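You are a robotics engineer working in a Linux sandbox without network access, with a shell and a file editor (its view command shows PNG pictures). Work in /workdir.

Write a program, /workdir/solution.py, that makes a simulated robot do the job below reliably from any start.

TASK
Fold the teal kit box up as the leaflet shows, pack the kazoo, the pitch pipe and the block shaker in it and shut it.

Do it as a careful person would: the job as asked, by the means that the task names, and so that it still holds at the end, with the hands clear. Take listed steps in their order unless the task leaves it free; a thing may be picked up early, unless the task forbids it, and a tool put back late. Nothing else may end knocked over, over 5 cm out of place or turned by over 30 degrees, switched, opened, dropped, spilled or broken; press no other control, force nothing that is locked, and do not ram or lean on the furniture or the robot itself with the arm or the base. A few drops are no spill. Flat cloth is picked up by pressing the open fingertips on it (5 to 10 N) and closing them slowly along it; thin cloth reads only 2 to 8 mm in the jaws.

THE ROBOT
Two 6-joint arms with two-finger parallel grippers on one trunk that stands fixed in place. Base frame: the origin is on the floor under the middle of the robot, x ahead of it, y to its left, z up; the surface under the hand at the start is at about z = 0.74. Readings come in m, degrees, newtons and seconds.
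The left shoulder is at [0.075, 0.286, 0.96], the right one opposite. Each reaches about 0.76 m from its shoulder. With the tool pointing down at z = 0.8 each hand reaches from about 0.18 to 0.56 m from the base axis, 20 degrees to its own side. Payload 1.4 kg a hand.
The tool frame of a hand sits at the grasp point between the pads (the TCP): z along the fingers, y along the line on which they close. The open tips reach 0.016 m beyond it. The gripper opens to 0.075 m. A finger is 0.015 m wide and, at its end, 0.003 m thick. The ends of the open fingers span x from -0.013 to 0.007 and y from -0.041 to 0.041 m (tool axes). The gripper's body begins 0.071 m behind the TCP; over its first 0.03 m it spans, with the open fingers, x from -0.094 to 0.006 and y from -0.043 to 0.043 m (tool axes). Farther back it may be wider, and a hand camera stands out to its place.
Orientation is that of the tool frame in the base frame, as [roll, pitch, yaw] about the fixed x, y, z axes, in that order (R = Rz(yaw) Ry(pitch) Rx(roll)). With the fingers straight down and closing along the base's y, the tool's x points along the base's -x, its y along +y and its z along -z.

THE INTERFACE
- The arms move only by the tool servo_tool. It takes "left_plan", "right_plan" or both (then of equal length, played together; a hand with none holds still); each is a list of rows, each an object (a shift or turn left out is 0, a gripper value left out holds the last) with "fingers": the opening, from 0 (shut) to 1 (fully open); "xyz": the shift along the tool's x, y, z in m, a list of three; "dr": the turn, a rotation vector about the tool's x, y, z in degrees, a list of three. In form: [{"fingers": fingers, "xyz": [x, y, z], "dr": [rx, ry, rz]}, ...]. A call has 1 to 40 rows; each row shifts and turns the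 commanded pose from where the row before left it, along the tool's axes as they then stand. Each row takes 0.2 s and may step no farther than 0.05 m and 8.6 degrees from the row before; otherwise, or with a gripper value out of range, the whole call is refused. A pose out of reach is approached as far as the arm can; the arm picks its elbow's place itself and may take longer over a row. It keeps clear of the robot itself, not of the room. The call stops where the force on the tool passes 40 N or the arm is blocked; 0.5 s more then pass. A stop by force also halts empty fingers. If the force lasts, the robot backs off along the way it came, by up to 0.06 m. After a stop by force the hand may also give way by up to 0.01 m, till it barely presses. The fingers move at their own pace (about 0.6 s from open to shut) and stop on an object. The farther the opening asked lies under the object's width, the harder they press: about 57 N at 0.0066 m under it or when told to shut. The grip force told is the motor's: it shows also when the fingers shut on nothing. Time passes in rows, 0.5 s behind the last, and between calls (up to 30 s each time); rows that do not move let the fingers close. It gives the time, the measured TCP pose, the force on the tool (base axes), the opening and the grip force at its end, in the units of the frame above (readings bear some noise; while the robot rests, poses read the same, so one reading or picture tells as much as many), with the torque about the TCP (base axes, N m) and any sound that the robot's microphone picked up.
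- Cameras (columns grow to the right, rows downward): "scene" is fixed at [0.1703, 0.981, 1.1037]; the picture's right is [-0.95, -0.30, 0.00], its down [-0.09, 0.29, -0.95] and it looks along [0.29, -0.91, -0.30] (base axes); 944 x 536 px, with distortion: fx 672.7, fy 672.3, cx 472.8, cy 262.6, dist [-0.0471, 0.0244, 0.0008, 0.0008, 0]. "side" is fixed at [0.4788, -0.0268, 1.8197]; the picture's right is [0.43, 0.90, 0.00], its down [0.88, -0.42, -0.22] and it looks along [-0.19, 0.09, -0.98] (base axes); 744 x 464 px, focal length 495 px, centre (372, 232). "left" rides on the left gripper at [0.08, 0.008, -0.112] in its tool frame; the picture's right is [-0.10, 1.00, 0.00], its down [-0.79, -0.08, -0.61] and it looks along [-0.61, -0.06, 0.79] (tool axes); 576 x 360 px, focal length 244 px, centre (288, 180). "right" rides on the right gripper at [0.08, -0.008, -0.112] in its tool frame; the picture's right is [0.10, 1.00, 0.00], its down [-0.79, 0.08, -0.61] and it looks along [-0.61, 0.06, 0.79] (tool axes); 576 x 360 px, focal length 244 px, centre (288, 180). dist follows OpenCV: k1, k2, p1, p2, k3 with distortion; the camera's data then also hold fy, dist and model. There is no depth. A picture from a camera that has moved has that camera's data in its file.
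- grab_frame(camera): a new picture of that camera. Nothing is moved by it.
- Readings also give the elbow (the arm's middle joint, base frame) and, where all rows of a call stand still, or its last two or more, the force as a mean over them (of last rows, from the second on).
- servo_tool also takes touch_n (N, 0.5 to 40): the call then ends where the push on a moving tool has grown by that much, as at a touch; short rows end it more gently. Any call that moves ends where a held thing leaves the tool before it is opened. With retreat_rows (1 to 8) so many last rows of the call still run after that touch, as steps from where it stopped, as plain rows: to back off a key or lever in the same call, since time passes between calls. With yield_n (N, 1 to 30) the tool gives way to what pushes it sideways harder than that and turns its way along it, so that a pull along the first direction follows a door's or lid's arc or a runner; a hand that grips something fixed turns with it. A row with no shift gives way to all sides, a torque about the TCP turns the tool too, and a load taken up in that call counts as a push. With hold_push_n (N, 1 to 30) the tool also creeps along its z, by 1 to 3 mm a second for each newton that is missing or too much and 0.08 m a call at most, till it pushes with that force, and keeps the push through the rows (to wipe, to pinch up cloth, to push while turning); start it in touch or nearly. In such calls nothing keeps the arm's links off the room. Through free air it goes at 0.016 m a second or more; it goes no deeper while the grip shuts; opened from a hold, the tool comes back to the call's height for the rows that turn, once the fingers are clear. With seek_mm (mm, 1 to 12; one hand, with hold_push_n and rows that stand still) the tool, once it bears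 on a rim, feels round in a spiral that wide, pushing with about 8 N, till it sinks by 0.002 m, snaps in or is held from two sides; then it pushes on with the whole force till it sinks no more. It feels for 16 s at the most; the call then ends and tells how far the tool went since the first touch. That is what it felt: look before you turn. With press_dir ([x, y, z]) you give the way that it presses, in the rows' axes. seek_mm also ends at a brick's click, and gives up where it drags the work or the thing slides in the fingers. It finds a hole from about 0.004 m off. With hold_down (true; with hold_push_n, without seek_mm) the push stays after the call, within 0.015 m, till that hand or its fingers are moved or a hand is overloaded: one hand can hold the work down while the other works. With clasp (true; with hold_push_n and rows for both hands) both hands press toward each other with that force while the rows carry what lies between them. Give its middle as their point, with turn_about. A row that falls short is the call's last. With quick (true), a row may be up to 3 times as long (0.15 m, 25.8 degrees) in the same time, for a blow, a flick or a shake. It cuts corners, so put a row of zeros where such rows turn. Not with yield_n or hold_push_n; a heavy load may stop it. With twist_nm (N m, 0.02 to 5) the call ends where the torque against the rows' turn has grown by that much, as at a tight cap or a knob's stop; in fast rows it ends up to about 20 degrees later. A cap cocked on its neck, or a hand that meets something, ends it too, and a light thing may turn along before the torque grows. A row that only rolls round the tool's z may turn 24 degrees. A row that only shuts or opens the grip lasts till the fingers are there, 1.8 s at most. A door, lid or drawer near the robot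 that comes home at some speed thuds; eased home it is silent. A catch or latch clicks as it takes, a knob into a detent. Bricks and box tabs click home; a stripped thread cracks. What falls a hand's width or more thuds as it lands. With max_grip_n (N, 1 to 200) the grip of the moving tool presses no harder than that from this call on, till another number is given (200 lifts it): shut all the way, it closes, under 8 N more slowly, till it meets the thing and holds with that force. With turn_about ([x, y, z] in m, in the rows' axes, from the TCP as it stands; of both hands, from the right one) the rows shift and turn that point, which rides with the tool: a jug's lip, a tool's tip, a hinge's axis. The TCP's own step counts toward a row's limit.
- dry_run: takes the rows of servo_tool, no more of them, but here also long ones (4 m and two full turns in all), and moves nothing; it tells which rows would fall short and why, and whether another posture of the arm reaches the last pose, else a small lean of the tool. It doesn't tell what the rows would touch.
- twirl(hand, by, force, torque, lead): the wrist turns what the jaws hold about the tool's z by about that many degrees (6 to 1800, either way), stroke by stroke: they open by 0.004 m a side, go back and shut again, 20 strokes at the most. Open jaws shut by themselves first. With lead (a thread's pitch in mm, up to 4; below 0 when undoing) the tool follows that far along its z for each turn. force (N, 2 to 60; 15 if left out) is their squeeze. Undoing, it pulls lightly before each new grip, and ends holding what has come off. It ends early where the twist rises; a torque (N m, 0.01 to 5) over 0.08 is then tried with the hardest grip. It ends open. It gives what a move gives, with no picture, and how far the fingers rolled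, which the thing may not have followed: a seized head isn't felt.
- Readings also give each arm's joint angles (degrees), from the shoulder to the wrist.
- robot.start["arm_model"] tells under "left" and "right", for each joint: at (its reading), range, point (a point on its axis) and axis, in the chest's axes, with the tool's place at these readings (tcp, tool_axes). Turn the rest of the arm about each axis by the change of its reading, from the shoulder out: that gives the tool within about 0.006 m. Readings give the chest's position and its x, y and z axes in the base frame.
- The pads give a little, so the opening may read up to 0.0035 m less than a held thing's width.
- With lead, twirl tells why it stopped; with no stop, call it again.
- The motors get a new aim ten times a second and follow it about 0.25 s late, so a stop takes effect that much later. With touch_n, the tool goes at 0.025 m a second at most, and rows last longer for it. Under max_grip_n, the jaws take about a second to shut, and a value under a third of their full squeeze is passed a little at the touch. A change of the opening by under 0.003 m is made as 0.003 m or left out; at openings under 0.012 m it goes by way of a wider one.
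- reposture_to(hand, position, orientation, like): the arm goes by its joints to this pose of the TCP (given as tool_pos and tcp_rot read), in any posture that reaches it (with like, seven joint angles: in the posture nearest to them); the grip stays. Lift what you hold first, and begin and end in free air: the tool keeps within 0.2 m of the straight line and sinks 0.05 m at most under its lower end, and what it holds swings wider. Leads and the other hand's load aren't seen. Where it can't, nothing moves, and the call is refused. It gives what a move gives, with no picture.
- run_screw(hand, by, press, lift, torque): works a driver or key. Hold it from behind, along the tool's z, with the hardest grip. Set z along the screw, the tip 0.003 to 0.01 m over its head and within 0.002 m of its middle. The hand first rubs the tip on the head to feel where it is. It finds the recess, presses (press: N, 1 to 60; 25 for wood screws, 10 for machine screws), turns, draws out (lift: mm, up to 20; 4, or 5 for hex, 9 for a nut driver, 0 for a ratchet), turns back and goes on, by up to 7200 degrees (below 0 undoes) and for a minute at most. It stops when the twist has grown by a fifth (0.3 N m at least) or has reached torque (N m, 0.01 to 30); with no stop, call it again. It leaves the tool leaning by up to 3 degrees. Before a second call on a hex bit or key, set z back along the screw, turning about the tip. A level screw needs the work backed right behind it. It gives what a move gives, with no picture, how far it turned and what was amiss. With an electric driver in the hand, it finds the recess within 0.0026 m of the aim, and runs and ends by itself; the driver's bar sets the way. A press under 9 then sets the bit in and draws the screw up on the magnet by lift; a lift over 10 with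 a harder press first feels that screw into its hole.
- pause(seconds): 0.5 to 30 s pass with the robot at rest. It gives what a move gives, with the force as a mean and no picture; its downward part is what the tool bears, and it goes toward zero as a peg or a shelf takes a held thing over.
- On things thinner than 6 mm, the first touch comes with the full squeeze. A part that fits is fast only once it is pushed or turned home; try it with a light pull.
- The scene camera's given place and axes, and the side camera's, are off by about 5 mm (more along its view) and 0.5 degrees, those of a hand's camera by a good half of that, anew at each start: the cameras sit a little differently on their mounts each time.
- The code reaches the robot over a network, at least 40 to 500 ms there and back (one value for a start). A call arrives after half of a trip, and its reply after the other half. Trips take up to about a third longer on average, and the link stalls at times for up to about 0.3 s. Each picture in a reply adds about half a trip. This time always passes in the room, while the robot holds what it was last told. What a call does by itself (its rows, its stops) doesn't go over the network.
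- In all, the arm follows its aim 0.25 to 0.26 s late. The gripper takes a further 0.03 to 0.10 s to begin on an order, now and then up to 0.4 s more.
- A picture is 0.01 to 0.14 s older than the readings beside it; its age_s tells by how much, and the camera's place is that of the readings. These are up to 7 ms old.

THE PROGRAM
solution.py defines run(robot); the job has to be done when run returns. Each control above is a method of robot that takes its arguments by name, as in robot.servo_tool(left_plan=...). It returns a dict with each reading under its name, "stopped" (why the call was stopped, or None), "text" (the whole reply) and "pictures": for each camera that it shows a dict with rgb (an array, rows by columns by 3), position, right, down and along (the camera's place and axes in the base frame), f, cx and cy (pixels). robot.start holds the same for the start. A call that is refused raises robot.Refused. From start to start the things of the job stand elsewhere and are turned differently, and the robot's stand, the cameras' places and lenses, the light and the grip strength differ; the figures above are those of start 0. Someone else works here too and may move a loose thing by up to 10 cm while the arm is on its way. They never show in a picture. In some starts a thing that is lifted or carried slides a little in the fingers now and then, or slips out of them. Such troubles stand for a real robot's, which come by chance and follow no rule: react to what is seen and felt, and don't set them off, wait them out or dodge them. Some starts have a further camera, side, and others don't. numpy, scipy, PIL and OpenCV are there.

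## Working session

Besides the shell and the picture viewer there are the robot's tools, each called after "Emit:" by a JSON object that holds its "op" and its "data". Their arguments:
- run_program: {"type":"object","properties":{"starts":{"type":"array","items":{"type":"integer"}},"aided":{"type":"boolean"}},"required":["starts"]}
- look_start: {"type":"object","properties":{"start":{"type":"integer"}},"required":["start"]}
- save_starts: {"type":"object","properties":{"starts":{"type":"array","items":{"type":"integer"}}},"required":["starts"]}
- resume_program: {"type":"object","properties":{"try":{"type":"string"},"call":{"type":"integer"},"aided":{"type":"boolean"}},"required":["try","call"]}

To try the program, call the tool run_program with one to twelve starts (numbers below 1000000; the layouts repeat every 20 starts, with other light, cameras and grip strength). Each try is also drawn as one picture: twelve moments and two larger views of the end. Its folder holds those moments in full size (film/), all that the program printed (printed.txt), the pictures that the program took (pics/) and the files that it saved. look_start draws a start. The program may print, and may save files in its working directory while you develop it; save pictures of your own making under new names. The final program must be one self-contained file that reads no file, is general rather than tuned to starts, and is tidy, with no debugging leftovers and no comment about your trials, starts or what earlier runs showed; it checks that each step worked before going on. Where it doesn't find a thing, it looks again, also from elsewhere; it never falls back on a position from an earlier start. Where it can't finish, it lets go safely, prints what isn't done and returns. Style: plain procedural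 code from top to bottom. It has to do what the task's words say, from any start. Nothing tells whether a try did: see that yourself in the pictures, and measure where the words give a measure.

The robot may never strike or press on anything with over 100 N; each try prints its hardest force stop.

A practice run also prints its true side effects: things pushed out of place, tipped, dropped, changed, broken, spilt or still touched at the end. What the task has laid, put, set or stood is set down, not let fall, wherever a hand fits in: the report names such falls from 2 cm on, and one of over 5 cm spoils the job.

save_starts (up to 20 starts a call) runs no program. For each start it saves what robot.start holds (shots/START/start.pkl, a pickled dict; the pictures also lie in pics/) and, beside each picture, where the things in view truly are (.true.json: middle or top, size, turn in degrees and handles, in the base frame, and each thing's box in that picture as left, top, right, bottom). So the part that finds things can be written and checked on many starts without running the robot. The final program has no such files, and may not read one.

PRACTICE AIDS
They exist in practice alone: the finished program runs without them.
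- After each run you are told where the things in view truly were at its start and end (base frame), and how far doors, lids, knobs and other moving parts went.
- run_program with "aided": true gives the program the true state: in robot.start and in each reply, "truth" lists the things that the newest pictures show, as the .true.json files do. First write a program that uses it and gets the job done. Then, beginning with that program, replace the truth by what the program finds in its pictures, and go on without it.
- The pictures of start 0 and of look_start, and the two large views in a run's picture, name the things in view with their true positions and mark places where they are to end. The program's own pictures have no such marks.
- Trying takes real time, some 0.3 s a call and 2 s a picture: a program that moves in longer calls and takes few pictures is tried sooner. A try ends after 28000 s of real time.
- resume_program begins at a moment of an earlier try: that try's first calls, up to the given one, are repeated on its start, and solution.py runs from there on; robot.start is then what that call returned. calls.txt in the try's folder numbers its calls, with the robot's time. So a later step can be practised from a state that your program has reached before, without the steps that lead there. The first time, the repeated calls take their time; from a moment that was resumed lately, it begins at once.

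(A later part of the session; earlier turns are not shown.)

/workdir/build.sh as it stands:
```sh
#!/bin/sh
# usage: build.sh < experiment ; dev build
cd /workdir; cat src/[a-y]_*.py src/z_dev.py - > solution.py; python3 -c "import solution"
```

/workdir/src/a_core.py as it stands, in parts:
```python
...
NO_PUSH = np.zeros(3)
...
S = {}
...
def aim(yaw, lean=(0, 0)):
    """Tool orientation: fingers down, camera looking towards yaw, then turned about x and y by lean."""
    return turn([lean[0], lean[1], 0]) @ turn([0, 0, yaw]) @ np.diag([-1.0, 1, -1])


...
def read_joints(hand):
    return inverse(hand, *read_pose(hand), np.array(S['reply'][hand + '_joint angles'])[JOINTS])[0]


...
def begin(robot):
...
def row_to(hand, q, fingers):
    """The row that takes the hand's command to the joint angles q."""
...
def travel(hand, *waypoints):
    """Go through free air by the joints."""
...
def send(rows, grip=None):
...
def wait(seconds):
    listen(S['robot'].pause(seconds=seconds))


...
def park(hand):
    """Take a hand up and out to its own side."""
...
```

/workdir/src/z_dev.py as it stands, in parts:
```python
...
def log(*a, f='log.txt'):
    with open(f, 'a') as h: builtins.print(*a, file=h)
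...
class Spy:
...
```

Emit:
{"op": "run_program", "data": {"starts": [1,16,5,6,10,13], "aided": true}}

```text
start 1: the program ran to its end; ended at 650 s after 300 calls; force stops 0; side effects: wb box inner is still touched; picture: runs/056_start1/film.png
truly, at the start (base frame, m): teal kit box middle [0.292, -0.078, 0.741], turned 6.0 degrees; kazoo middle [0.223, -0.314, 0.753], turned -73.0 degrees; teal kit box inside top [0.291, -0.076, 0.743], turned 6.0 degrees; pitch pipe middle [0.32, -0.317, 0.749], turned 89.0 degrees; block shaker middle [0.429, -0.406, 0.755], turned 8.0 degrees; teal kit box back wall middle [0.28, 0.031, 0.741], turned to -0.0 degrees (shut 90.0, open 0.0); teal kit box left back ear middle [0.177, 0.02, 0.741], turned to 0.0 degrees (shut 90.0, open 0.0); teal kit box inner wall middle [0.308, -0.237, 0.741], turned to 0.0 degrees (shut 90.0, open 0.0); teal kit box right back ear middle [0.384, 0.041, 0.741], turned to 0.0 degrees (shut 90.0, open 0.0); teal kit box left side middle [0.188, -0.088, 0.741], turned to 0.0 degrees (shut 90.0, open 0.0); teal kit box wall top middle [0.306, -0.212, 0.741], turned to -0.0 degrees (shut 90.0, open 0.0); teal kit box lid middle [0.269, 0.135, 0.741], turned to 0.0 degrees (shut 90.0, open 0.0); teal kit box right side middle [0.395, -0.067, 0.741], turned to 0.0 degrees (shut 90.0, open 0.0); teal kit box front wall middle [0.303, -0.186, 0.741], turned to -0.0 degrees (shut 90.0, open 0.0); teal kit box left lid wing middle [0.175, 0.128, 0.741], turned to 0.0 degrees (shut 90.0, open 0.0); teal kit box left front ear middle [0.2, -0.2, 0.741], turned to -0.0 degrees (shut 90.0, open 0.0)
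truly, at the end (base frame, m): teal kit box middle [0.325, 0.102, 0.742], turned 0.0 degrees; kazoo middle [0.223, -0.314, 0.753], turned -73.0 degrees; teal kit box inside top [0.325, 0.104, 0.743], turned 0.0 degrees; pitch pipe middle [0.32, -0.317, 0.749], turned 89.0 degrees; block shaker middle [0.429, -0.406, 0.755], turned 8.0 degrees; teal kit box inner wall middle [0.324, -0.058, 0.741], turned to 0.3 degrees (shut 90.0, open 0.0); teal kit box wall top middle [0.324, -0.033, 0.741], turned to -0.3 degrees (shut 90.0, open 0.0); teal kit box front wall middle [0.324, -0.007, 0.742], turned to -0.0 degrees (shut 90.0, open 0.0); teal kit box right side middle [0.429, 0.102, 0.744], turned to 6.0 degrees (shut 90.0, open 0.0); teal kit box right front ear middle [0.428, -0.01, 0.744], turned to 0.0 degrees (shut 90.0, open 0.0); teal kit box left front ear middle [0.22, -0.009, 0.742], turned to 0.0 degrees (shut 90.0, open 0.0); teal kit box right back ear middle [0.429, 0.211, 0.744], turned to 0.1 degrees (shut 90.0, open 0.0); teal kit box back wall middle [0.325, 0.212, 0.742], turned to 0.0 degrees (shut 90.0, open 0.0); teal kit box left side middle [0.221, 0.103, 0.742], turned to 0.0 degrees (shut 90.0, open 0.0); leaflet middle [0.585, -0.009, 0.873], turned -87.0 degrees; teal kit box left back ear middle [0.221, 0.211, 0.742], turned to 0.0 degrees (shut 90.0, open 0.0)
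truly, parts that move: teal kit box back wall turns from 90 (shut) to 0 (open) degrees: -0 at the start, -0 to -0 on the way, 0 at the end; teal kit box left back ear turns from 90 (shut) to 0 (open) degrees: 0 at the start, 0 to 0.1 on the way, 0 at the end; teal kit box inner wall turns from 90 (shut) to 0 (open) degrees: 0 at the start, 0 to 0.3 on the way, 0.3 at the end; teal kit box right back ear turns from 90 (shut) to 0 (open) degrees: 0 at the start, 0 to 0.1 on the way, 0.1 at the end; teal kit box left side turns from 90 (shut) to 0 (open) degrees: 0 at the start, 0 to 0 on the way, 0 at the end; teal kit box wall top turns from 90 (shut) to 0 (open) degrees: -0 at the start, -0.3 to 0.1 on the way, -0.3 at the end; teal kit box lid turns from 90 (shut) to 0 (open) degrees: 0 at the start, 0 to 0 on the way, 0 at the end; teal kit box right side turns from 90 (shut) to 0 (open) degrees: 0 at the start, 0 to 24.5 on the way, 6 at the end

start 16: the program ran to its end; ended at 521 s after 280 calls; force stops 0; side effects: wb box inner is still touched; picture: runs/056_start16/film.png
truly, at the start (base frame, m): teal kit box middle [0.302, 0.129, 0.741], turned 3.0 degrees; kazoo middle [0.296, -0.254, 0.753], turned 32.0 degrees; teal kit box inside top [0.302, 0.131, 0.743], turned 3.0 degrees; pitch pipe middle [0.2, -0.14, 0.749], turned -154.0 degrees; block shaker middle [0.425, -0.207, 0.755], turned 19.0 degrees; teal kit box front wall middle [0.308, 0.02, 0.741], turned to -0.0 degrees (shut 90.0, open 0.0); teal kit box wall top middle [0.309, -0.006, 0.741], turned to -0.0 degrees (shut 90.0, open 0.0); teal kit box left front ear middle [0.204, 0.012, 0.741], turned to -0.0 degrees (shut 90.0, open 0.0); teal kit box inner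 wall middle [0.311, -0.031, 0.741], turned to 0.0 degrees (shut 90.0, open 0.0); teal kit box left side middle [0.198, 0.123, 0.741], turned to 0.0 degrees (shut 90.0, open 0.0); teal kit box right front ear middle [0.412, 0.023, 0.741], turned to -0.0 degrees (shut 90.0, open 0.0); teal kit box right side middle [0.406, 0.135, 0.741], turned to 0.0 degrees (shut 90.0, open 0.0); teal kit box back wall middle [0.296, 0.238, 0.741], turned to -0.0 degrees (shut 90.0, open 0.0); teal kit box left back ear middle [0.192, 0.232, 0.741], turned to 0.0 degrees (shut 90.0, open 0.0); teal kit box right back ear middle [0.4, 0.243, 0.741], turned to 0.0 degrees (shut 90.0, open 0.0); leaflet middle [0.566, 0.144, 0.873], turned -85.0 degrees
truly, at the end (base frame, m): teal kit box middle [0.308, 0.1, 0.742], turned 2.0 degrees; kazoo middle [0.296, -0.254, 0.753], turned 32.0 degrees; teal kit box inside top [0.308, 0.101, 0.743], turned 2.0 degrees; pitch pipe middle [0.2, -0.14, 0.749], turned -154.0 degrees; block shaker middle [0.425, -0.207, 0.755], turned 19.0 degrees; teal kit box inner wall middle [0.313, -0.061, 0.741], turned to 0.2 degrees (shut 90.0, open 0.0); teal kit box wall top middle [0.312, -0.035, 0.741], turned to -0.2 degrees (shut 90.0, open 0.0); teal kit box front wall middle [0.311, -0.009, 0.741], turned to -0.0 degrees (shut 90.0, open 0.0); teal kit box right side middle [0.412, 0.103, 0.743], turned to 4.3 degrees (shut 90.0, open 0.0); teal kit box right front ear middle [0.415, -0.009, 0.743], turned to 0.2 degrees (shut 90.0, open 0.0); teal kit box left front ear middle [0.207, -0.015, 0.742], turned to 0.0 degrees (shut 90.0, open 0.0); teal kit box right back ear middle [0.409, 0.211, 0.743], turned to 0.1 degrees (shut 90.0, open 0.0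); teal kit box back wall middle [0.305, 0.209, 0.742], turned to 0.0 degrees (shut 90.0, open 0.0); teal kit box left side middle [0.204, 0.097, 0.742], turned to 0.1 degrees (shut 90.0, open 0.0); leaflet middle [0.573, 0.146, 0.873], turned -84.0 degrees; teal kit box left back ear middle [0.201, 0.205, 0.742], turned to 0.1 degrees (shut 90.0, open 0.0)
truly, parts that move: teal kit box front wall turns from 90 (shut) to 0 (open) degrees: -0 at the start, -0 to 0.2 on the way, -0 at the end; teal kit box wall top turns from 90 (shut) to 0 (open) degrees: -0 at the start, -0.2 to 0.1 on the way, -0.2 at the end; teal kit box left front ear turns from 90 (shut) to 0 (open) degrees: -0 at the start, -0 to 0.1 on the way, 0 at the end; teal kit box inner wall turns from 90 (shut) to 0 (open) degrees: 0 at the start, 0 to 0.3 on the way, 0.2 at the end; teal kit box left side turns from 90 (shut) to 0 (open) degrees: 0 at the start, 0 to 0.1 on the way, 0.1 at the end; teal kit box right front ear turns from 90 (shut) to 0 (open) degrees: -0 at the start, -0 to 0.3 on the way, 0.2 at the end; teal kit box right side turns from 90 (shut) to 0 (open) degrees: 0 at the start, 0 to 19.4 on the way, 4.3 at the end; teal kit box back wall turns from 90 (shut) to 0 (open) degrees: -0 at the start, -0 to -0 on the way, 0 at the end

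start 5: the program ran to its end; ended at 166 s after 68 calls; force stops 1, the hardest at 40 N; side effects: wb box right side is still touched; picture: runs/056_start5/film.png
truly, at the start (base frame, m): teal kit box middle [0.29, 0.202, 0.741], turned 29.0 degrees; kazoo middle [0.502, -0.173, 0.753], turned -157.0 degrees; teal kit box inside top [0.289, 0.204, 0.743], turned 29.0 degrees; pitch pipe middle [0.234, -0.122, 0.749], turned 150.0 degrees; block shaker middle [0.548, -0.045, 0.755], turned -26.0 degrees; teal kit box front wall middle [0.343, 0.106, 0.741], turned to -0.0 degrees (shut 90.0, open 0.0); teal kit box wall top middle [0.355, 0.084, 0.741], turned to -0.0 degrees (shut 90.0, open 0.0); teal kit box left front ear middle [0.253, 0.054, 0.741], turned to -0.0 degrees (shut 90.0, open 0.0); teal kit box left side middle [0.199, 0.152, 0.741], turned to 0.0 degrees (shut 90.0, open 0.0); teal kit box inner wall middle [0.368, 0.061, 0.741], turned to 0.0 degrees (shut 90.0, open 0.0); teal kit box right front ear middle [0.435, 0.155, 0.741], turned to -0.0 degrees (shut 90.0, open 0.0); teal kit box right side middle [0.381, 0.252, 0.741], turned to 0.0 degrees (shut 90.0, open 0.0); teal kit box back wall middle [0.237, 0.298, 0.741], turned to -0.0 degrees (shut 90.0, open 0.0); teal kit box left back ear middle [0.147, 0.247, 0.741], turned to 0.0 degrees (shut 90.0, open 0.0); teal kit box right back ear middle [0.329, 0.348, 0.741], turned to 0.0 degrees (shut 90.0, open 0.0); yellow patch lead middle [0.345, -0.407, 0.743]
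truly, at the end (base frame, m): teal kit box middle [0.357, 0.104, 0.742], turned 6.0 degrees; kazoo middle [0.502, -0.173, 0.753], turned -157.0 degrees; teal kit box inside top [0.356, 0.106, 0.743], turned 6.0 degrees; pitch pipe middle [0.234, -0.122, 0.749], turned 150.0 degrees; block shaker middle [0.548, -0.045, 0.755], turned -26.0 degrees; teal kit box right side middle [0.46, 0.114, 0.742], turned to 0.6 degrees (shut 90.0, open 0.0); teal kit box right front ear middle [0.471, 0.003, 0.742], turned to 1.3 degrees (shut 90.0, open 0.0); teal kit box right back ear middle [0.449, 0.222, 0.742], turned to 0.9 degrees (shut 90.0, open 0.0); teal kit box front wall middle [0.367, -0.005, 0.742], turned to 0.1 degrees (shut 90.0, open 0.0); teal kit box back wall middle [0.346, 0.213, 0.741], turned to -0.0 degrees (shut 90.0, open 0.0); teal kit box wall top middle [0.37, -0.03, 0.742], turned to 0.1 degrees (shut 90.0, open 0.0); teal kit box inner wall middle [0.372, -0.056, 0.742], turned to 0.1 degrees (shut 90.0, open 0.0); leaflet middle [0.611, 0.242, 0.873], turned -87.0 degrees; teal kit box left side middle [0.253, 0.094, 0.742], turned to 0.0 degrees (shut 90.0, open 0.0); teal kit box right lid wing middle [0.429, 0.329, 0.742], turned to 0.1 degrees (shut 90.0, open 0.0); teal kit box left front ear middle [0.264, -0.017, 0.742], turned to 0.1 degrees (shut 90.0, open 0.0)
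truly, parts that move: teal kit box front wall turns from 90 (shut) to 0 (open) degrees: -0 at the start, -0 to 0.2 on the way, 0.1 at the end; teal kit box wall top turns from 90 (shut) to 0 (open) degrees: -0 at the start, -0.1 to 0.1 on the way, 0.1 at the end; teal kit box left front ear turns from 90 (shut) to 0 (open) degrees: -0 at the start, -0 to 0.1 on the way, 0.1 at the end; teal kit box left side turns from 90 (shut) to 0 (open) degrees: 0 at the start, 0 to 0 on the way, 0 at the end; teal kit box inner wall turns from 90 (shut) to 0 (open) degrees: 0 at the start, 0 to 0.1 on the way, 0.1 at the end; teal kit box right front ear turns from 90 (shut) to 0 (open) degrees: -0 at the start, -0 to 1.3 on the way, 1.3 at the end; teal kit box right side turns from 90 (shut) to 0 (open) degrees: 0 at the start, 0 to 16.4 on the way, 0.6 at the end; teal kit box back wall turns from 90 (shut) to 0 (open) degrees: -0 at the start, -0 to -0 on the way, -0 at the end

start 6: the program ran to its end; ended at 597 s after 301 calls; force stops 0; side effects: wb box inner is still touched; picture: runs/056_start6/film.png
truly, at the start (base frame, m): teal kit box middle [0.482, 0.163, 0.741], turned 24.0 degrees; kazoo middle [0.415, -0.081, 0.753], turned -4.0 degrees; teal kit box inside top [0.482, 0.164, 0.743], turned 24.0 degrees; pitch pipe middle [0.545, -0.192, 0.749], turned -105.0 degrees; block shaker middle [0.706, -0.077, 0.755], turned 180.0 degrees; teal kit box left side middle [0.387, 0.12, 0.741], turned to 0.0 degrees (shut 90.0, open 0.0); teal kit box left back ear middle [0.343, 0.219, 0.741], turned to 0.0 degrees (shut 90.0, open 0.0); teal kit box left front ear middle [0.433, 0.018, 0.741], turned to -0.0 degrees (shut 90.0,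 open 0.0); teal kit box back wall middle [0.437, 0.262, 0.741], turned to -0.0 degrees (shut 90.0, open 0.0); teal kit box front wall middle [0.527, 0.063, 0.741], turned to -0.0 degrees (shut 90.0, open 0.0); teal kit box left lid wing middle [0.307, 0.321, 0.741], turned to 0.0 degrees (shut 90.0, open 0.0); teal kit box wall top middle [0.538, 0.04, 0.741], turned to -0.0 degrees (shut 90.0, open 0.0); teal kit box inner wall middle [0.548, 0.016, 0.741], turned to 0.0 degrees (shut 90.0, open 0.0); teal kit box lid middle [0.394, 0.357, 0.741], turned to 0.0 degrees (shut 90.0, open 0.0); teal kit box right side middle [0.577, 0.206, 0.741], turned to 0.0 degrees (shut 90.0, open 0.0); teal kit box right back ear middle [0.532, 0.305, 0.741], turned to 0.0 degrees (shut 90.0, open 0.0)
truly, at the end (base frame, m): teal kit box middle [0.364, 0.102, 0.742], turned 0.0 degrees; kazoo middle [0.427, -0.258, 0.753], turned 12.0 degrees; teal kit box inside top [0.364, 0.103, 0.743], turned 0.0 degrees; pitch pipe middle [0.545, -0.192, 0.749], turned -105.0 degrees; block shaker middle [0.706, -0.077, 0.755], turned 180.0 degrees; teal kit box inner wall middle [0.365, -0.059, 0.741], turned to 0.3 degrees (shut 90.0, open 0.0); teal kit box wall top middle [0.365, -0.033, 0.741], turned to -0.2 degrees (shut 90.0, open 0.0); teal kit box front wall middle [0.364, -0.008, 0.741], turned to -0.0 degrees (shut 90.0, open 0.0); teal kit box right side middle [0.468, 0.102, 0.744], turned to 5.7 degrees (shut 90.0, open 0.0); teal kit box right front ear middle [0.468, -0.009, 0.744], turned to 0.2 degrees (shut 90.0, open 0.0); teal kit box left front ear middle [0.26, -0.011, 0.741], turned to -0.0 degrees (shut 90.0, open 0.0); teal kit box right back ear middle [0.467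, 0.211, 0.744], turned to 0.1 degrees (shut 90.0, open 0.0); teal kit box back wall middle [0.363, 0.211, 0.741], turned to 0.0 degrees (shut 90.0, open 0.0); teal kit box left side middle [0.26, 0.101, 0.742], turned to 0.0 degrees (shut 90.0, open 0.0); teal kit box left back ear middle [0.259, 0.21, 0.742], turned to 0.0 degrees (shut 90.0, open 0.0); teal kit box right lid wing middle [0.457, 0.319, 0.742], turned to 0.1 degrees (shut 90.0, open 0.0)
truly, parts that move: teal kit box left side turns from 90 (shut) to 0 (open) degrees: 0 at the start, 0 to 0 on the way, 0 at the end; teal kit box left back ear turns from 90 (shut) to 0 (open) degrees: 0 at the start, 0 to 0 on the way, 0 at the end; teal kit box left front ear turns from 90 (shut) to 0 (open) degrees: -0 at the start, -0 to -0 on the way, -0 at the end; teal kit box back wall turns from 90 (shut) to 0 (open) degrees: -0 at the start, -0 to 0.1 on the way, 0 at the end; teal kit box front wall turns from 90 (shut) to 0 (open) degrees: -0 at the start, -0 to 0.2 on the way, -0 at the end; teal kit box left lid wing turns from 90 (shut) to 0 (open) degrees: 0 at the start, 0 to 0 on the way, 0 at the end; teal kit box wall top turns from 90 (shut) to 0 (open) degrees: -0 at the start, -0.2 to 0.1 on the way, -0.2 at the end; teal kit box inner wall turns from 90 (shut) to 0 (open) degrees: 0 at the start, 0 to 0.3 on the way, 0.3 at the end

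start 10: the program ran to its end; ended at 586 s after 317 calls; force stops 0; side effects: wb box inner is still touched; picture: runs/056_start10/film.png
truly, at the start (base frame, m): teal kit box middle [0.384, 0.251, 0.741], turned -10.0 degrees; kazoo middle [0.447, -0.129, 0.753], turned -170.0 degrees; teal kit box inside top [0.385, 0.253, 0.743], turned -10.0 degrees; pitch pipe middle [0.426, -0.013, 0.749], turned -10.0 degrees; block shaker middle [0.29, -0.006, 0.755], turned 150.0 degrees; teal kit box left side middle [0.282, 0.269, 0.741], turned to 0.0 degrees (shut 90.0, open 0.0); teal kit box left front ear middle [0.263, 0.159, 0.741], turned to -0.0 degrees (shut 90.0, open 0.0); teal kit box front wall middle [0.365, 0.143, 0.741], turned to -0.0 degrees (shut 90.0, open 0.0); teal kit box wall top middle [0.361, 0.118, 0.741], turned to -0.0 degrees (shut 90.0, open 0.0); teal kit box inner wall middle [0.357, 0.093, 0.741], turned to 0.0 degrees (shut 90.0, open 0.0); teal kit box left back ear middle [0.301, 0.376, 0.741], turned to 0.0 degrees (shut 90.0, open 0.0); teal kit box back wall middle [0.403, 0.359, 0.741], turned to -0.0 degrees (shut 90.0, open 0.0); blue patch lead middle [0.316, -0.407, 0.743]; teal kit box right side middle [0.487, 0.233, 0.741], turned to 0.0 degrees (shut 90.0, open 0.0); teal kit box right front ear middle [0.467, 0.123, 0.741], turned to -0.0 degrees (shut 90.0, open 0.0); blue patch plug middle [0.295, -0.512, 0.747], turned 111.0 degrees
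truly, at the end (base frame, m): teal kit box middle [0.368, 0.105, 0.742], turned -2.0 degrees; kazoo middle [0.447, -0.129, 0.753], turned -170.0 degrees; teal kit box inside top [0.368, 0.107, 0.743], turned -2.0 degrees; pitch pipe middle [0.337, -0.188, 0.749], turned -40.0 degrees; block shaker middle [0.396, -0.267, 0.755], turned 58.0 degrees; teal kit box inner wall middle [0.363, -0.055, 0.741], turned to 0.2 degrees (shut 90.0, open 0.0); teal kit box wall top middle [0.364, -0.03, 0.741], turned to -0.2 degrees (shut 90.0, open 0.0); teal kit box front wall middle [0.365, -0.004, 0.741], turned to -0.0 degrees (shut 90.0, open 0.0); teal kit box right side middle [0.472, 0.102, 0.743], turned to 4.2 degrees (shut 90.0, open 0.0); teal kit box left front ear middle [0.261, -0.003, 0.742], turned to 0.0 degrees (shut 90.0, open 0.0); teal kit box right front ear middle [0.469, -0.009, 0.743], turned to 0.0 degrees (shut 90.0, open 0.0); teal kit box right back ear middle [0.475, 0.211, 0.743], turned to 0.1 degrees (shut 90.0, open 0.0); teal kit box back wall middle [0.371, 0.215, 0.742], turned to 0.0 degrees (shut 90.0, open 0.0); teal kit box left side middle [0.264, 0.109, 0.742], turned to 0.0 degrees (shut 90.0, open 0.0); teal kit box left back ear middle [0.267, 0.217, 0.742], turned to 0.1 degrees (shut 90.0, open 0.0); teal kit box right lid wing middle [0.469, 0.319, 0.742], turned to 0.2 degrees (shut 90.0, open 0.0)
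truly, parts that move: teal kit box left side turns from 90 (shut) to 0 (open) degrees: 0 at the start, 0 to 0 on the way, 0 at the end; teal kit box left front ear turns from 90 (shut) to 0 (open) degrees: -0 at the start, -0 to 0.1 on the way, 0 at the end; teal kit box front wall turns from 90 (shut) to 0 (open) degrees: -0 at the start, -0 to 0.4 on the way, -0 at the end; teal kit box wall top turns from 90 (shut) to 0 (open) degrees: -0 at the start, -0.3 to 0.1 on the way, -0.2 at the end; teal kit box inner wall turns from 90 (shut) to 0 (open) degrees: 0 at the start, 0 to 0.3 on the way, 0.2 at the end; teal kit box left back ear turns from 90 (shut) to 0 (open) degrees: 0 at the start, 0 to 0.1 on the way, 0.1 at the end; teal kit box back wall turns from 90 (shut) to 0 (open) degrees: -0 at the start, -0 to 0.1 on the way, 0 at the end; teal kit box right side turns from 90 (shut) to 0 (open) degrees: 0 at the start, 0 to 19.2 on the way, 4.2 at the end

start 13: the program ran to its end; ended at 586 s after 264 calls; force stops 0; side effects: wb box inner is still touched; picture: runs/056_start13/film.png
truly, at the start (base frame, m): teal kit box middle [0.365, 0.103, 0.741], turned -3.0 degrees; kazoo middle [0.323, -0.196, 0.753], turned 91.0 degrees; teal kit box inside top [0.365, 0.104, 0.743], turned -3.0 degrees; pitch pipe middle [0.555, -0.205, 0.749], turned 166.0 degrees; block shaker middle [0.412, -0.341, 0.755], turned -123.0 degrees; teal kit box left side middle [0.261, 0.108, 0.741], turned to 0.0 degrees (shut 90.0, open 0.0); teal kit box front wall middle [0.359, -0.007, 0.741], turned to -0.0 degrees (shut 90.0, open 0.0); teal kit box left front ear middle [0.255, -0.003, 0.741], turned to -0.0 degrees (shut 90.0, open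 0.0); teal kit box wall top middle [0.357, -0.032, 0.741], turned to -0.0 degrees (shut 90.0, open 0.0); teal kit box inner wall middle [0.356, -0.058, 0.741], turned to 0.0 degrees (shut 90.0, open 0.0); teal kit box back wall middle [0.371, 0.212, 0.741], turned to -0.0 degrees (shut 90.0, open 0.0); teal kit box right side middle [0.469, 0.097, 0.741], turned to 0.0 degrees (shut 90.0, open 0.0); teal kit box left back ear middle [0.267, 0.217, 0.741], turned to 0.0 degrees (shut 90.0, open 0.0); teal kit box right front ear middle [0.462, -0.015, 0.741], turned to -0.0 degrees (shut 90.0, open 0.0); teal kit box right back ear middle [0.475, 0.205, 0.741], turned to 0.0 degrees (shut 90.0, open 0.0); leaflet middle [0.61, 0.089, 0.873], turned -91.0 degrees
truly, at the end (base frame, m): teal kit box middle [0.358, 0.106, 0.742], turned 0.0 degrees; kazoo middle [0.323, -0.196, 0.753], turned 91.0 degrees; teal kit box inside top [0.358, 0.108, 0.743], turned 0.0 degrees; pitch pipe middle [0.555, -0.205, 0.749], turned 166.0 degrees; block shaker middle [0.412, -0.341, 0.755], turned -123.0 degrees; teal kit box inner wall middle [0.357, -0.055, 0.741], turned to 0.2 degrees (shut 90.0, open 0.0); teal kit box wall top middle [0.358, -0.029, 0.741], turned to -0.2 degrees (shut 90.0, open 0.0); teal kit box front wall middle [0.358, -0.003, 0.741], turned to -0.0 degrees (shut 90.0, open 0.0); teal kit box right side middle [0.462, 0.106, 0.744], turned to 5.9 degrees (shut 90.0, open 0.0); teal kit box left front ear middle [0.254, -0.005, 0.742], turned to 0.0 degrees (shut 90.0, open 0.0); teal kit box right front ear middle [0.462, -0.006, 0.744], turned to 0.8 degrees (shut 90.0, open 0.0); teal kit box right back ear middle [0.462, 0.214, 0.744], turned to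 0.1 degrees (shut 90.0, open 0.0); teal kit box back wall middle [0.359, 0.215, 0.742], turned to 0.0 degrees (shut 90.0, open 0.0); leaflet middle [0.615, 0.09, 0.873], turned -91.0 degrees; teal kit box left side middle [0.254, 0.107, 0.742], turned to 0.1 degrees (shut 90.0, open 0.0); teal kit box left back ear middle [0.255, 0.215, 0.742], turned to 0.0 degrees (shut 90.0, open 0.0)
truly, parts that move: teal kit box left side turns from 90 (shut) to 0 (open) degrees: 0 at the start, 0 to 0.1 on the way, 0.1 at the end; teal kit box front wall turns from 90 (shut) to 0 (open) degrees: -0 at the start, -0 to 0.4 on the way, -0 at the end; teal kit box left front ear turns from 90 (shut) to 0 (open) degrees: -0 at the start, -0 to -0 on the way, 0 at the end; teal kit box wall top turns from 90 (shut) to 0 (open) degrees: -0 at the start, -0.2 to 0.1 on the way, -0.2 at the end; teal kit box inner wall turns from 90 (shut) to 0 (open) degrees: 0 at the start, 0 to 0.3 on the way, 0.2 at the end; teal kit box back wall turns from 90 (shut) to 0 (open) degrees: -0 at the start, -0 to -0 on the way, 0 at the end; teal kit box right side turns from 90 (shut) to 0 (open) degrees: 0 at the start, 0 to 24.1 on the way, 5.9 at the end; teal kit box left back ear turns from 90 (shut) to 0 (open) degrees: 0 at the start, 0 to 0.1 on the way, 0 at the end
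```

```bash
cd /workdir && for s in 1 16 6 10 13 5; do echo == $s; grep "^T \|TEXT\|ERR\|!! T" runs/056_start$s/log.txt | sed 's/^T //; s/settle/s/; s/roll //; s/box //; s/land//' | cut -c1-200; done; grep -c . runs/056_start10/calls.txt; tail -3 runs/056_start10/trace.txt | cut -c1-60;  tail -4 runs/056_start5/trace.txt | cut -c1-220
```

```text
== 1
!! The is folded, packed and shut.
-2 G15/8 s4:1.3 -2.5 -2.4 8.2 g69 66 A 0->18->2 [330. 102.   1.]
-4 G15/8 s3:0.6 -3.6 -3.2 8.9 g59 58 A 2->19->4 [328. 102.   1.]
-0.5 G15/8 s3:0.9 -1.1 -1.2 8.7 g67 61 A 3->19->4 [324. 103.   1.]
-2 G15/15 s4:1.2 -2.8 -2.7 8.2 g69 68 A 4->20->5 [325. 103.   1.]
-4 G25/15 s4:1.4 -4.0 -2.5 9.9 g46 45 A 4->19->7 [318. 104.   0.]
-2 G30/25 s4:4.1 -2.7 -1.7 9.2 g49 46 A 5->15->5 [310. 105.  -2.]
-6 G25/8 s2:0.8 -6.1 -3.9 10.5 g50 43 A 5->21->5 [305. 105.  -2.]
-2 G8/5 s4:1.9 -2.6 -2.9 9.1 g66 54 A 5->22->6 [299. 106.  -3.]
hold
-2 G15/8 s4:3.7 -2.8 -2.7 9.1 g67 62 A 6->24->9 [330. 102.  -1.]
-4 G15/8 s4:2.0 -4.1 -3.4 9.2 g58 54 A 6->24->10 [329. 102.  -1.]
-0.5 G15/8 s4:2.7 -1.3 -1.5 8.0 g69 66 A 6->19->7 [329. 102.  -1.]
-2 G15/15 s4:2.2 -2.6 -2.6 7.9 g68 66 A 6->24->8 [329. 102.  -1.]
-4 G25/15 s4:2.7 -4.1 -2.6 10.0 g52 49 A 6->23->10 [329. 102.  -1.]
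-2 G30/25 s4:1.1 -2.6 -0.4 10.5 g45 44 A 6->23->10 [326. 102.   0.]
-6 G25/8 s4:4.1 -6.5 -4.0 10.1 g46 44 A 6->22->7 [326. 102.   0.]
-2 G8/5 s4:1.1 -2.7 -2.8 8.7 g68 63 A 6->24->9 [325. 102.   0.]
== 16
!! The is folded, packed and shut.
-2 G15/8 s4:2.8 -2.2 -2.3 6.9 g68 42 A 0->0->0 [323. 100.   2.]
-4 G15/8 s2:0.6 -3.3 -3.2 8.9 g62 43 A 0->1->0 [326.  99.   2.]
-0.5 G15/8 s4:1.2 -0.9 -1.1 7.3 g68 49 A 0->2->0 [330.  99.   3.]
-2 G15/15 s4:2.8 -2.7 -2.6 8.0 g68 67 A 0->18->2 [330.  99.   3.]
-4 G25/15 s4:3.2 -3.8 -2.9 9.3 g49 46 A 2->17->4 [323. 100.   2.]
-2 G30/25 s4:2.8 -2.7 -1.6 9.1 g44 44 A 2->15->4 [313. 102.   1.]
-6 G25/8 s4:2.2 -5.4 -3.6 10.5 g45 44 A 2->18->5 [310. 102.   1.]
-2 G8/5 s2:0.8 -2.0 -1.9 8.4 g64 58 A 3->18->4 [304. 103.   0.]
hold
-2 G15/8 s4:1.8 -2.5 -2.6 8.3 g66 66 A 4->19->4 [316.  99.   0.]
-4 G15/8 s4:1.7 -4.6 -3.3 8.9 g59 58 A 4->19->4 [316.  99.   0.]
-0.5 G15/8 s4:2.1 -0.7 -1.2 8.3 g67 64 A 4->18->5 [315.  99.   0.]
-2 G15/15 s4:1.6 -2.4 -2.6 8.3 g69 68 A 4->19->5 [315.  99.   0.]
-4 G25/15 s4:3.7 -4.1 -2.5 10.1 g49 45 A 4->17->5 [314. 100.   0.]
-2 G30/25 s4:0.9 -2.2 -1.0 9.9 g48 44 A 4->16->4 [310. 100.   1.]
-6 G25/8 s4:0.6 -5.7 -3.6 10.5 g44 44 A 4->17->5 [310. 100.   1.]
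-2 G8/5 s4:2.8 -2.8 -2.8 8.7 g68 56 A 4->18->4 [308. 100.   2.]
== 6
!! The is folded, packed and shut.
-2 G15/8 s4:3.6 -2.3 -2.3 8.4 g68 65 A 0->17->2 [372.  99.   2.]
-4 G15/8 s4:11.3 -3.6 -3.0 9.0 g57 56 A 2->18->3 [371.  99.   2.]
-0.5 G15/8 s4:1.7 -0.8 -1.1 8.0 g66 64 A 3->18->3 [370.  99.   2.]
-2 G15/15 s1:0.7 -2.3 -2.5 7.9 g66 65 A 3->18->4 [368. 100.   2.]
-4 G25/15 s4:1.7 -4.3 -2.6 9.8 g45 44 A 3->15->3 [363. 101.   1.]
-2 G30/25 s4:1.4 -2.3 -1.2 9.5 g46 45 A 3->15->3 [355. 102.   0.]
-6 G25/8 s4:0.9 -5.8 -3.7 10.5 g45 44 A 3->17->5 [353. 102.   0.]
-2 G8/5 s4:1.2 -2.4 -2.2 8.3 g65 63 A 3->18->4 [353. 102.   0.]
hold
-2 G15/8 s4:1.1 -2.3 -2.4 7.9 g66 65 A 4->18->4 [368. 102.  -1.]
-4 G15/8 s4:2.9 -4.3 -3.3 9.7 g55 52 A 4->18->4 [368. 102.  -1.]
-0.5 G15/8 s4:0.9 -1.3 -1.4 7.9 g68 66 A 4->23->5 [367. 102.  -1.]
-2 G15/15 s4:1.4 -2.6 -2.5 7.9 g66 65 A 5->23->7 [367. 102.  -1.]
-4 G25/15 s4:1.6 -4.4 -2.3 10.0 g45 44 A 5->23->9 [366. 102.   0.]
-2 G30/25 s4:0.6 -2.5 -1.0 9.6 g45 45 A 6->23->9 [364. 102.   0.]
-6 G25/8 s4:1.7 -6.2 -3.8 10.6 g44 43 A 6->22->6 [364. 102.   0.]
-2 G8/5 s4:1.9 -2.1 -2.5 8.9 g65 59 A 6->23->7 [364. 102.   0.]
== 10
!! The is folded, packed and shut.
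-2 G15/8 s4:0.4 -2.6 -2.4 8.0 g68 65 A 0->18->2 [371. 116.  -1.]
-4 G15/8 s4:1.7 -4.3 -3.0 9.1 g57 56 A 2->19->4 [371. 116.  -1.]
-0.5 G15/8 s4:0.7 -1.7 -1.5 7.6 g69 66 A 3->18->4 [367. 118.  -2.]
-2 G15/15 s4:1.7 -2.7 -2.4 8.2 g66 64 A 3->19->4 [369. 117.  -2.]
-4 G25/15 s2:0.6 -3.8 -3.0 9.7 g49 45 A 4->16->4 [364. 119.  -3.]
-2 G30/25 s2:0.3 -2.4 -1.7 9.4 g44 44 A 4->16->4 [355. 120.  -4.]
-6 G25/8 s4:0.9 -5.9 -3.8 11.0 g44 44 A 4->17->4 [350. 122.  -4.]
-2 G8/5 s0:0.6 -2.2 -2.4 9.2 g63 53 A 4->18->4 [343. 123.  -5.]
hold
-2 G15/8 s3:0.9 -2.8 -2.7 8.3 g64 61 A 4->19->4 [373. 105.  -3.]
-4 G15/8 s4:4.3 -4.6 -3.2 9.3 g55 53 A 4->18->4 [373. 105.  -3.]
-0.5 G15/8 s4:2.3 -1.4 -1.5 7.5 g68 67 A 4->18->5 [373. 105.  -3.]
-2 G15/15 s4:0.8 -2.6 -2.3 8.5 g60 59 A 4->18->4 [373. 105.  -3.]
-4 G25/15 s4:4.5 -4.8 -2.9 9.4 g46 45 A 4->15->4 [372. 105.  -3.]
-2 G30/25 s4:1.1 -2.3 -0.8 9.7 g45 45 A 4->14->4 [369. 105.  -2.]
-6 G25/8 s4:4.0 -5.6 -4.0 10.1 g45 42 A 4->19->7 [370. 105.  -2.]
-2 G8/5 s4:5.0 -2.2 -2.0 8.9 g62 53 A 4->17->4 [368. 105.  -2.]
== 13
!! The is folded, packed and shut.
-2 G15/8 s4:4.8 -2.5 -2.4 8.2 g66 65 A 0->17->2 [364. 108.  -1.]
-4 G15/8 s4:0.6 -3.9 -3.2 9.5 g57 54 A 1->19->4 [363. 108.  -1.]
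-0.5 G15/8 s4:6.0 -1.0 -1.3 8.1 g65 63 A 3->18->4 [361. 109.  -1.]
-2 G15/15 s3:0.7 -2.3 -2.4 8.4 g65 64 A 4->20->5 [360. 109.  -1.]
-4 G25/15 s1:0.3 -4.2 -2.8 10.0 g51 43 A 4->16->4 [355. 110.  -2.]
-2 G30/25 s4:0.5 -2.4 -1.7 8.9 g45 45 A 4->15->4 [345. 112.  -3.]
-6 G25/8 s1:0.6 -6.0 -3.9 10.9 g46 43 A 4->17->5 [341. 113.  -4.]
-2 G8/5 s4:0.6 -2.7 -2.7 8.5 g68 67 A 4->20->5 [342. 113.  -4.]
hold
-2 G15/8 s1:0.8 -2.2 -2.6 8.4 g65 64 A 5->23->6 [363. 106.  -1.]
-4 G15/8 s4:6.3 -3.8 -3.4 9.7 g56 52 A 6->23->10 [363. 106.  -1.]
-0.5 G15/8 s2:0.6 -1.1 -1.4 8.2 g67 65 A 6->19->6 [362. 106.  -1.]
-2 G15/15 s4:3.7 -2.8 -2.9 7.9 g66 65 A 6->24->8 [362. 106.  -1.]
-4 G25/15 s3:0.9 -4.1 -3.2 10.1 g50 44 A 6->22->9 [362. 106.  -1.]
-2 G30/25 s4:0.9 -2.4 -1.0 9.7 g47 44 A 6->22->9 [360. 106.  -1.]
-6 G25/8 s4:0.3 -6.0 -3.9 10.5 g44 44 A 6->22->7 [360. 106.  -1.]
-2 G8/5 s4:2.5 -2.6 -2.9 9.5 g66 54 A 6->24->9 [358. 106.   0.]
== 5
!! The is folded, packed and shut.
-2 G15/8 s4:2.3 -2.3 -2.4 8.1 g67 64 A 0->16->1 [356. 104.   5.]
   TEXT stops so far: 1, the hardest at 40 N / stopped in row 11 (left hand): the force on the tool passed its limit at 40 N (the readings are from after the stop); the commanded pose is now the measu
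ERR Failed('a move was cut short (stopped in row 11 (left hand): the force on the tool passed its limit at 40 N (the readings are from after the stop); the commanded pose is now the measured one)') ['
317
314 579s trial:1604 | fS4 | B [368. 105.  -2.] | l[99.7  2.9
315 584s trial:1607 |  | B [368. 105.  -2.] | l[116.9  -1.3 
316 585s travel:228<look:752 |  | B [368. 105.  -2.] | l[77.
64 158s trial:1601 | fS16 | B [357. 104.   6.] | l[88.7 -0.   3.7] g63.5/11 F[ 5. -1. 21.] 
65 160s trial:1603 | fS1 | B [357. 104.   6.] | l[93.   0.1 -1.7] g64.5/12 F[ 1. -0. 22.] 
66 162s trial:1604 |  | B [356. 104.   5.] | l[97.3  1.  21.2] g74.5/0 F[-1.  0. -1.] 
67 165s trial:1607 | fFE1 fBE1 | B [357. 104.   6.] | l[113.3   0.5   1.7] g0.0/0 F[-1. -0.  0.] stopped in row 11 (left hand): the force on the tool passed its limit at 40 N (the readings are from after the stop); the c
```

```bash
cd /workdir && for s in 6 13; do grep -B1 "settle" runs/056_start$s/trace.txt | grep -v '^--' | sed 's/.*| l\[/[/; s/ g.*//' | tr -s ' ' | head -45 | paste - - - - - ; echo; done; grep "settle" runs/056_start6/trace.txt | head -4 | cut -c1-30
```

```text
22 51s take:1214<set_aside:1246 | | B [482. 163. 24.] | r[-167.5 -199.2 30.9]	23 53s settle:284<take:1215 | | B [482. 163. 24.] | r[-163. -195.9 32.6]	24 54s settle:284<take:1215 | | B [482. 163. 24.] | r[-162.5 -195.2 32.6]	25 55s settle:284<take:1215 | | B [482. 163. 24.] | r[-167.7 -195.9 31.8]	26 57s settle:284<take:1215 | | B [482. 163. 24.] | r[-163.6 -194.4 34.2]
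[99. 1.3 8. ]	[95.4 1.5 2.3]	[100.3 -1.9 9.8]	[99.6 -2. 8.4]	[94.2 1.6 4.8]
[100.3 -0.1 6.9]	[95.9 -0.5 2.4]	[96.2 0.2 3.1]	[92.5 3.1 3.8]	[105.4 -5.5 10.2]
[99.4 0.6 7.3]	[96.5 -0.2 6.1]	[95. 1. 5.4]	[102.5 -3. 12. ]	[98.1 -1.1 8. ]
[100.5 0.6 7.2]	[97.4 0.5 6.5]	[100.2 0.8 7. ]	[96. 0.9 1.8]	[95.3 1.5 2.8]
[97.3 0.6 4.1]	[96.6 0.3 3.7]	[100.3 2. 6.6]	[96.4 2.3 6.4]	[95.9 1.6 5.3]
[96.2 1.3 5.3]	[96.1 1.2 6.3]	[98.1 2.4 3.4]	[98.5 1. 3.5]	[98.2 0.6 3.5]
[97.4 0.4 3.3]	[96.7 0.7 3.5]	[100.2 2.9 6.6]	[98.4 2. 5.4]	[95.6 1.8 3.4]
[99.4 -1.3 8.9]	[95.9 0.7 6.3]	190 387s hold_down:359 | | B [368. 102. -1.] | r[ -0.5 -142.8 7.6]	191 388s settle:284<hold_down:360 | | B [368. 102. -1.] | r[ -1.1 -140.7 8.9]	192 390s settle:284<hold_down:360 | | B [368. 102. -1.] | r[ -1.9 -140.7 9.9]

[100.1 -0.8 11. ]	[93.2 1.8 4.1]	[94.3 0.4 4.9]	[99.2 -0.4 7.7]	[100.8 -1.5 9.2]
[100.5 -0.5 10.2]	[96.2 -0.2 4.5]	[97.9 0.7 4.1]	[96.6 0.1 4.3]	[96.3 0.1 5.4]
[100.7 -1.3 11.3]	[97.2 1.3 6.7]	[98.5 -2.4 8.4]	[95.8 2.2 8.6]	[100.9 -1.9 11.9]
[100. -2.1 12.2]	[96.1 0.4 5.4]	[105.3 -3.2 12.3]	[96.9 -0.6 7.1]	[100.1 -0.9 10. ]
[97.2 -0.2 5.3]	[99.4 -0.5 12.8]	[97. 1.3 5.4]	[98.4 -1.6 6.2]	[99.6 -0.9 8.2]
[97.5 -0. 6.7]	[99.6 0.3 8.6]	[96.6 -0.5 4.4]	[101. -0.7 11.2]	[95.3 -0. 6.2]
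[96.9 0.9 5.8]	[100.4 -1.6 10.8]	[96.5 -0.2 7. ]	159 358s hold_down:359 | | B [363. 106. -1.] | r[ -1.1 -142.7 11.7]	160 360s settle:284<hold_down:360 | | B [363. 106. -1.] | r[ -1.4 -140.9 11.4]
161 362s settle:284<hold_down:360 | | B [363. 106. -1.] | r[ 4.7 -136.3 15.1]	162 363s settle:284<hold_down:360 | | B [363. 106. -1.] | r[ -2.2 -143.6 11. ]	163 365s settle:284<hold_down:360 | | B [363. 106. -1.] | r[ -1.6 -140.1 11.7]	[99.2 2.1 11.5]	[97.8 -0.1 6.9]
[101.4 0.6 11. ]	[94.7 0.6 2.9]	[95. 0.9 2.7]	[97.3 0.5 4.1]	[100.3 -1. 10.7]

23 53s settle:284<take:1215 | 
24 54s settle:284<take:1215 | 
25 55s settle:284<take:1215 | 
26 57s settle:284<take:1215 | 
```

```bash
cd /workdir && cat > /tmp/e.py <<'E'
def exp(robot):
    begin(Spy(robot)); park('right')
    h = 'left'
    travel(h, (np.array([0.45, 0.1, 0.82]), aim(-90), 75, NO_PUSH))
    travel(h, (np.array([0.45, 0.1, 0.80]), aim(-90), 75, NO_PUSH))
    q0 = S['hand'][h]['q']; cur = np.zeros(1)
    np.set_printoptions(precision=2)
    def to(d, n):
        send({h: [row_to(h, q0 + cur[0] + (d - cur[0]) * s, None) for s in np.arange(1, n + 1) / n]}); cur[0] = d
        log(f'{d:5.2f} n{n}', (read_joints(h) - q0).round(2), (q0 + d - read_joints(h)).round(2))
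    send({h: [row_to(h, q0, None)]})
    for d, n in ((2, 4), (2.15, 3), (2.3, 3), (2.45, 3), (2.6, 3), (2, 3), (1.6, 3), (1.4, 3), (1.2, 3), (1.0, 3), (0.8, 3), (-2, 2), (2, 1), (-2, 10)):
        to(d, n)
    wait(3); log('wait', (q0 - 2 - read_joints(h)).round(2))
E
./build.sh < /tmp/e.py
```

```text
(no output)
```

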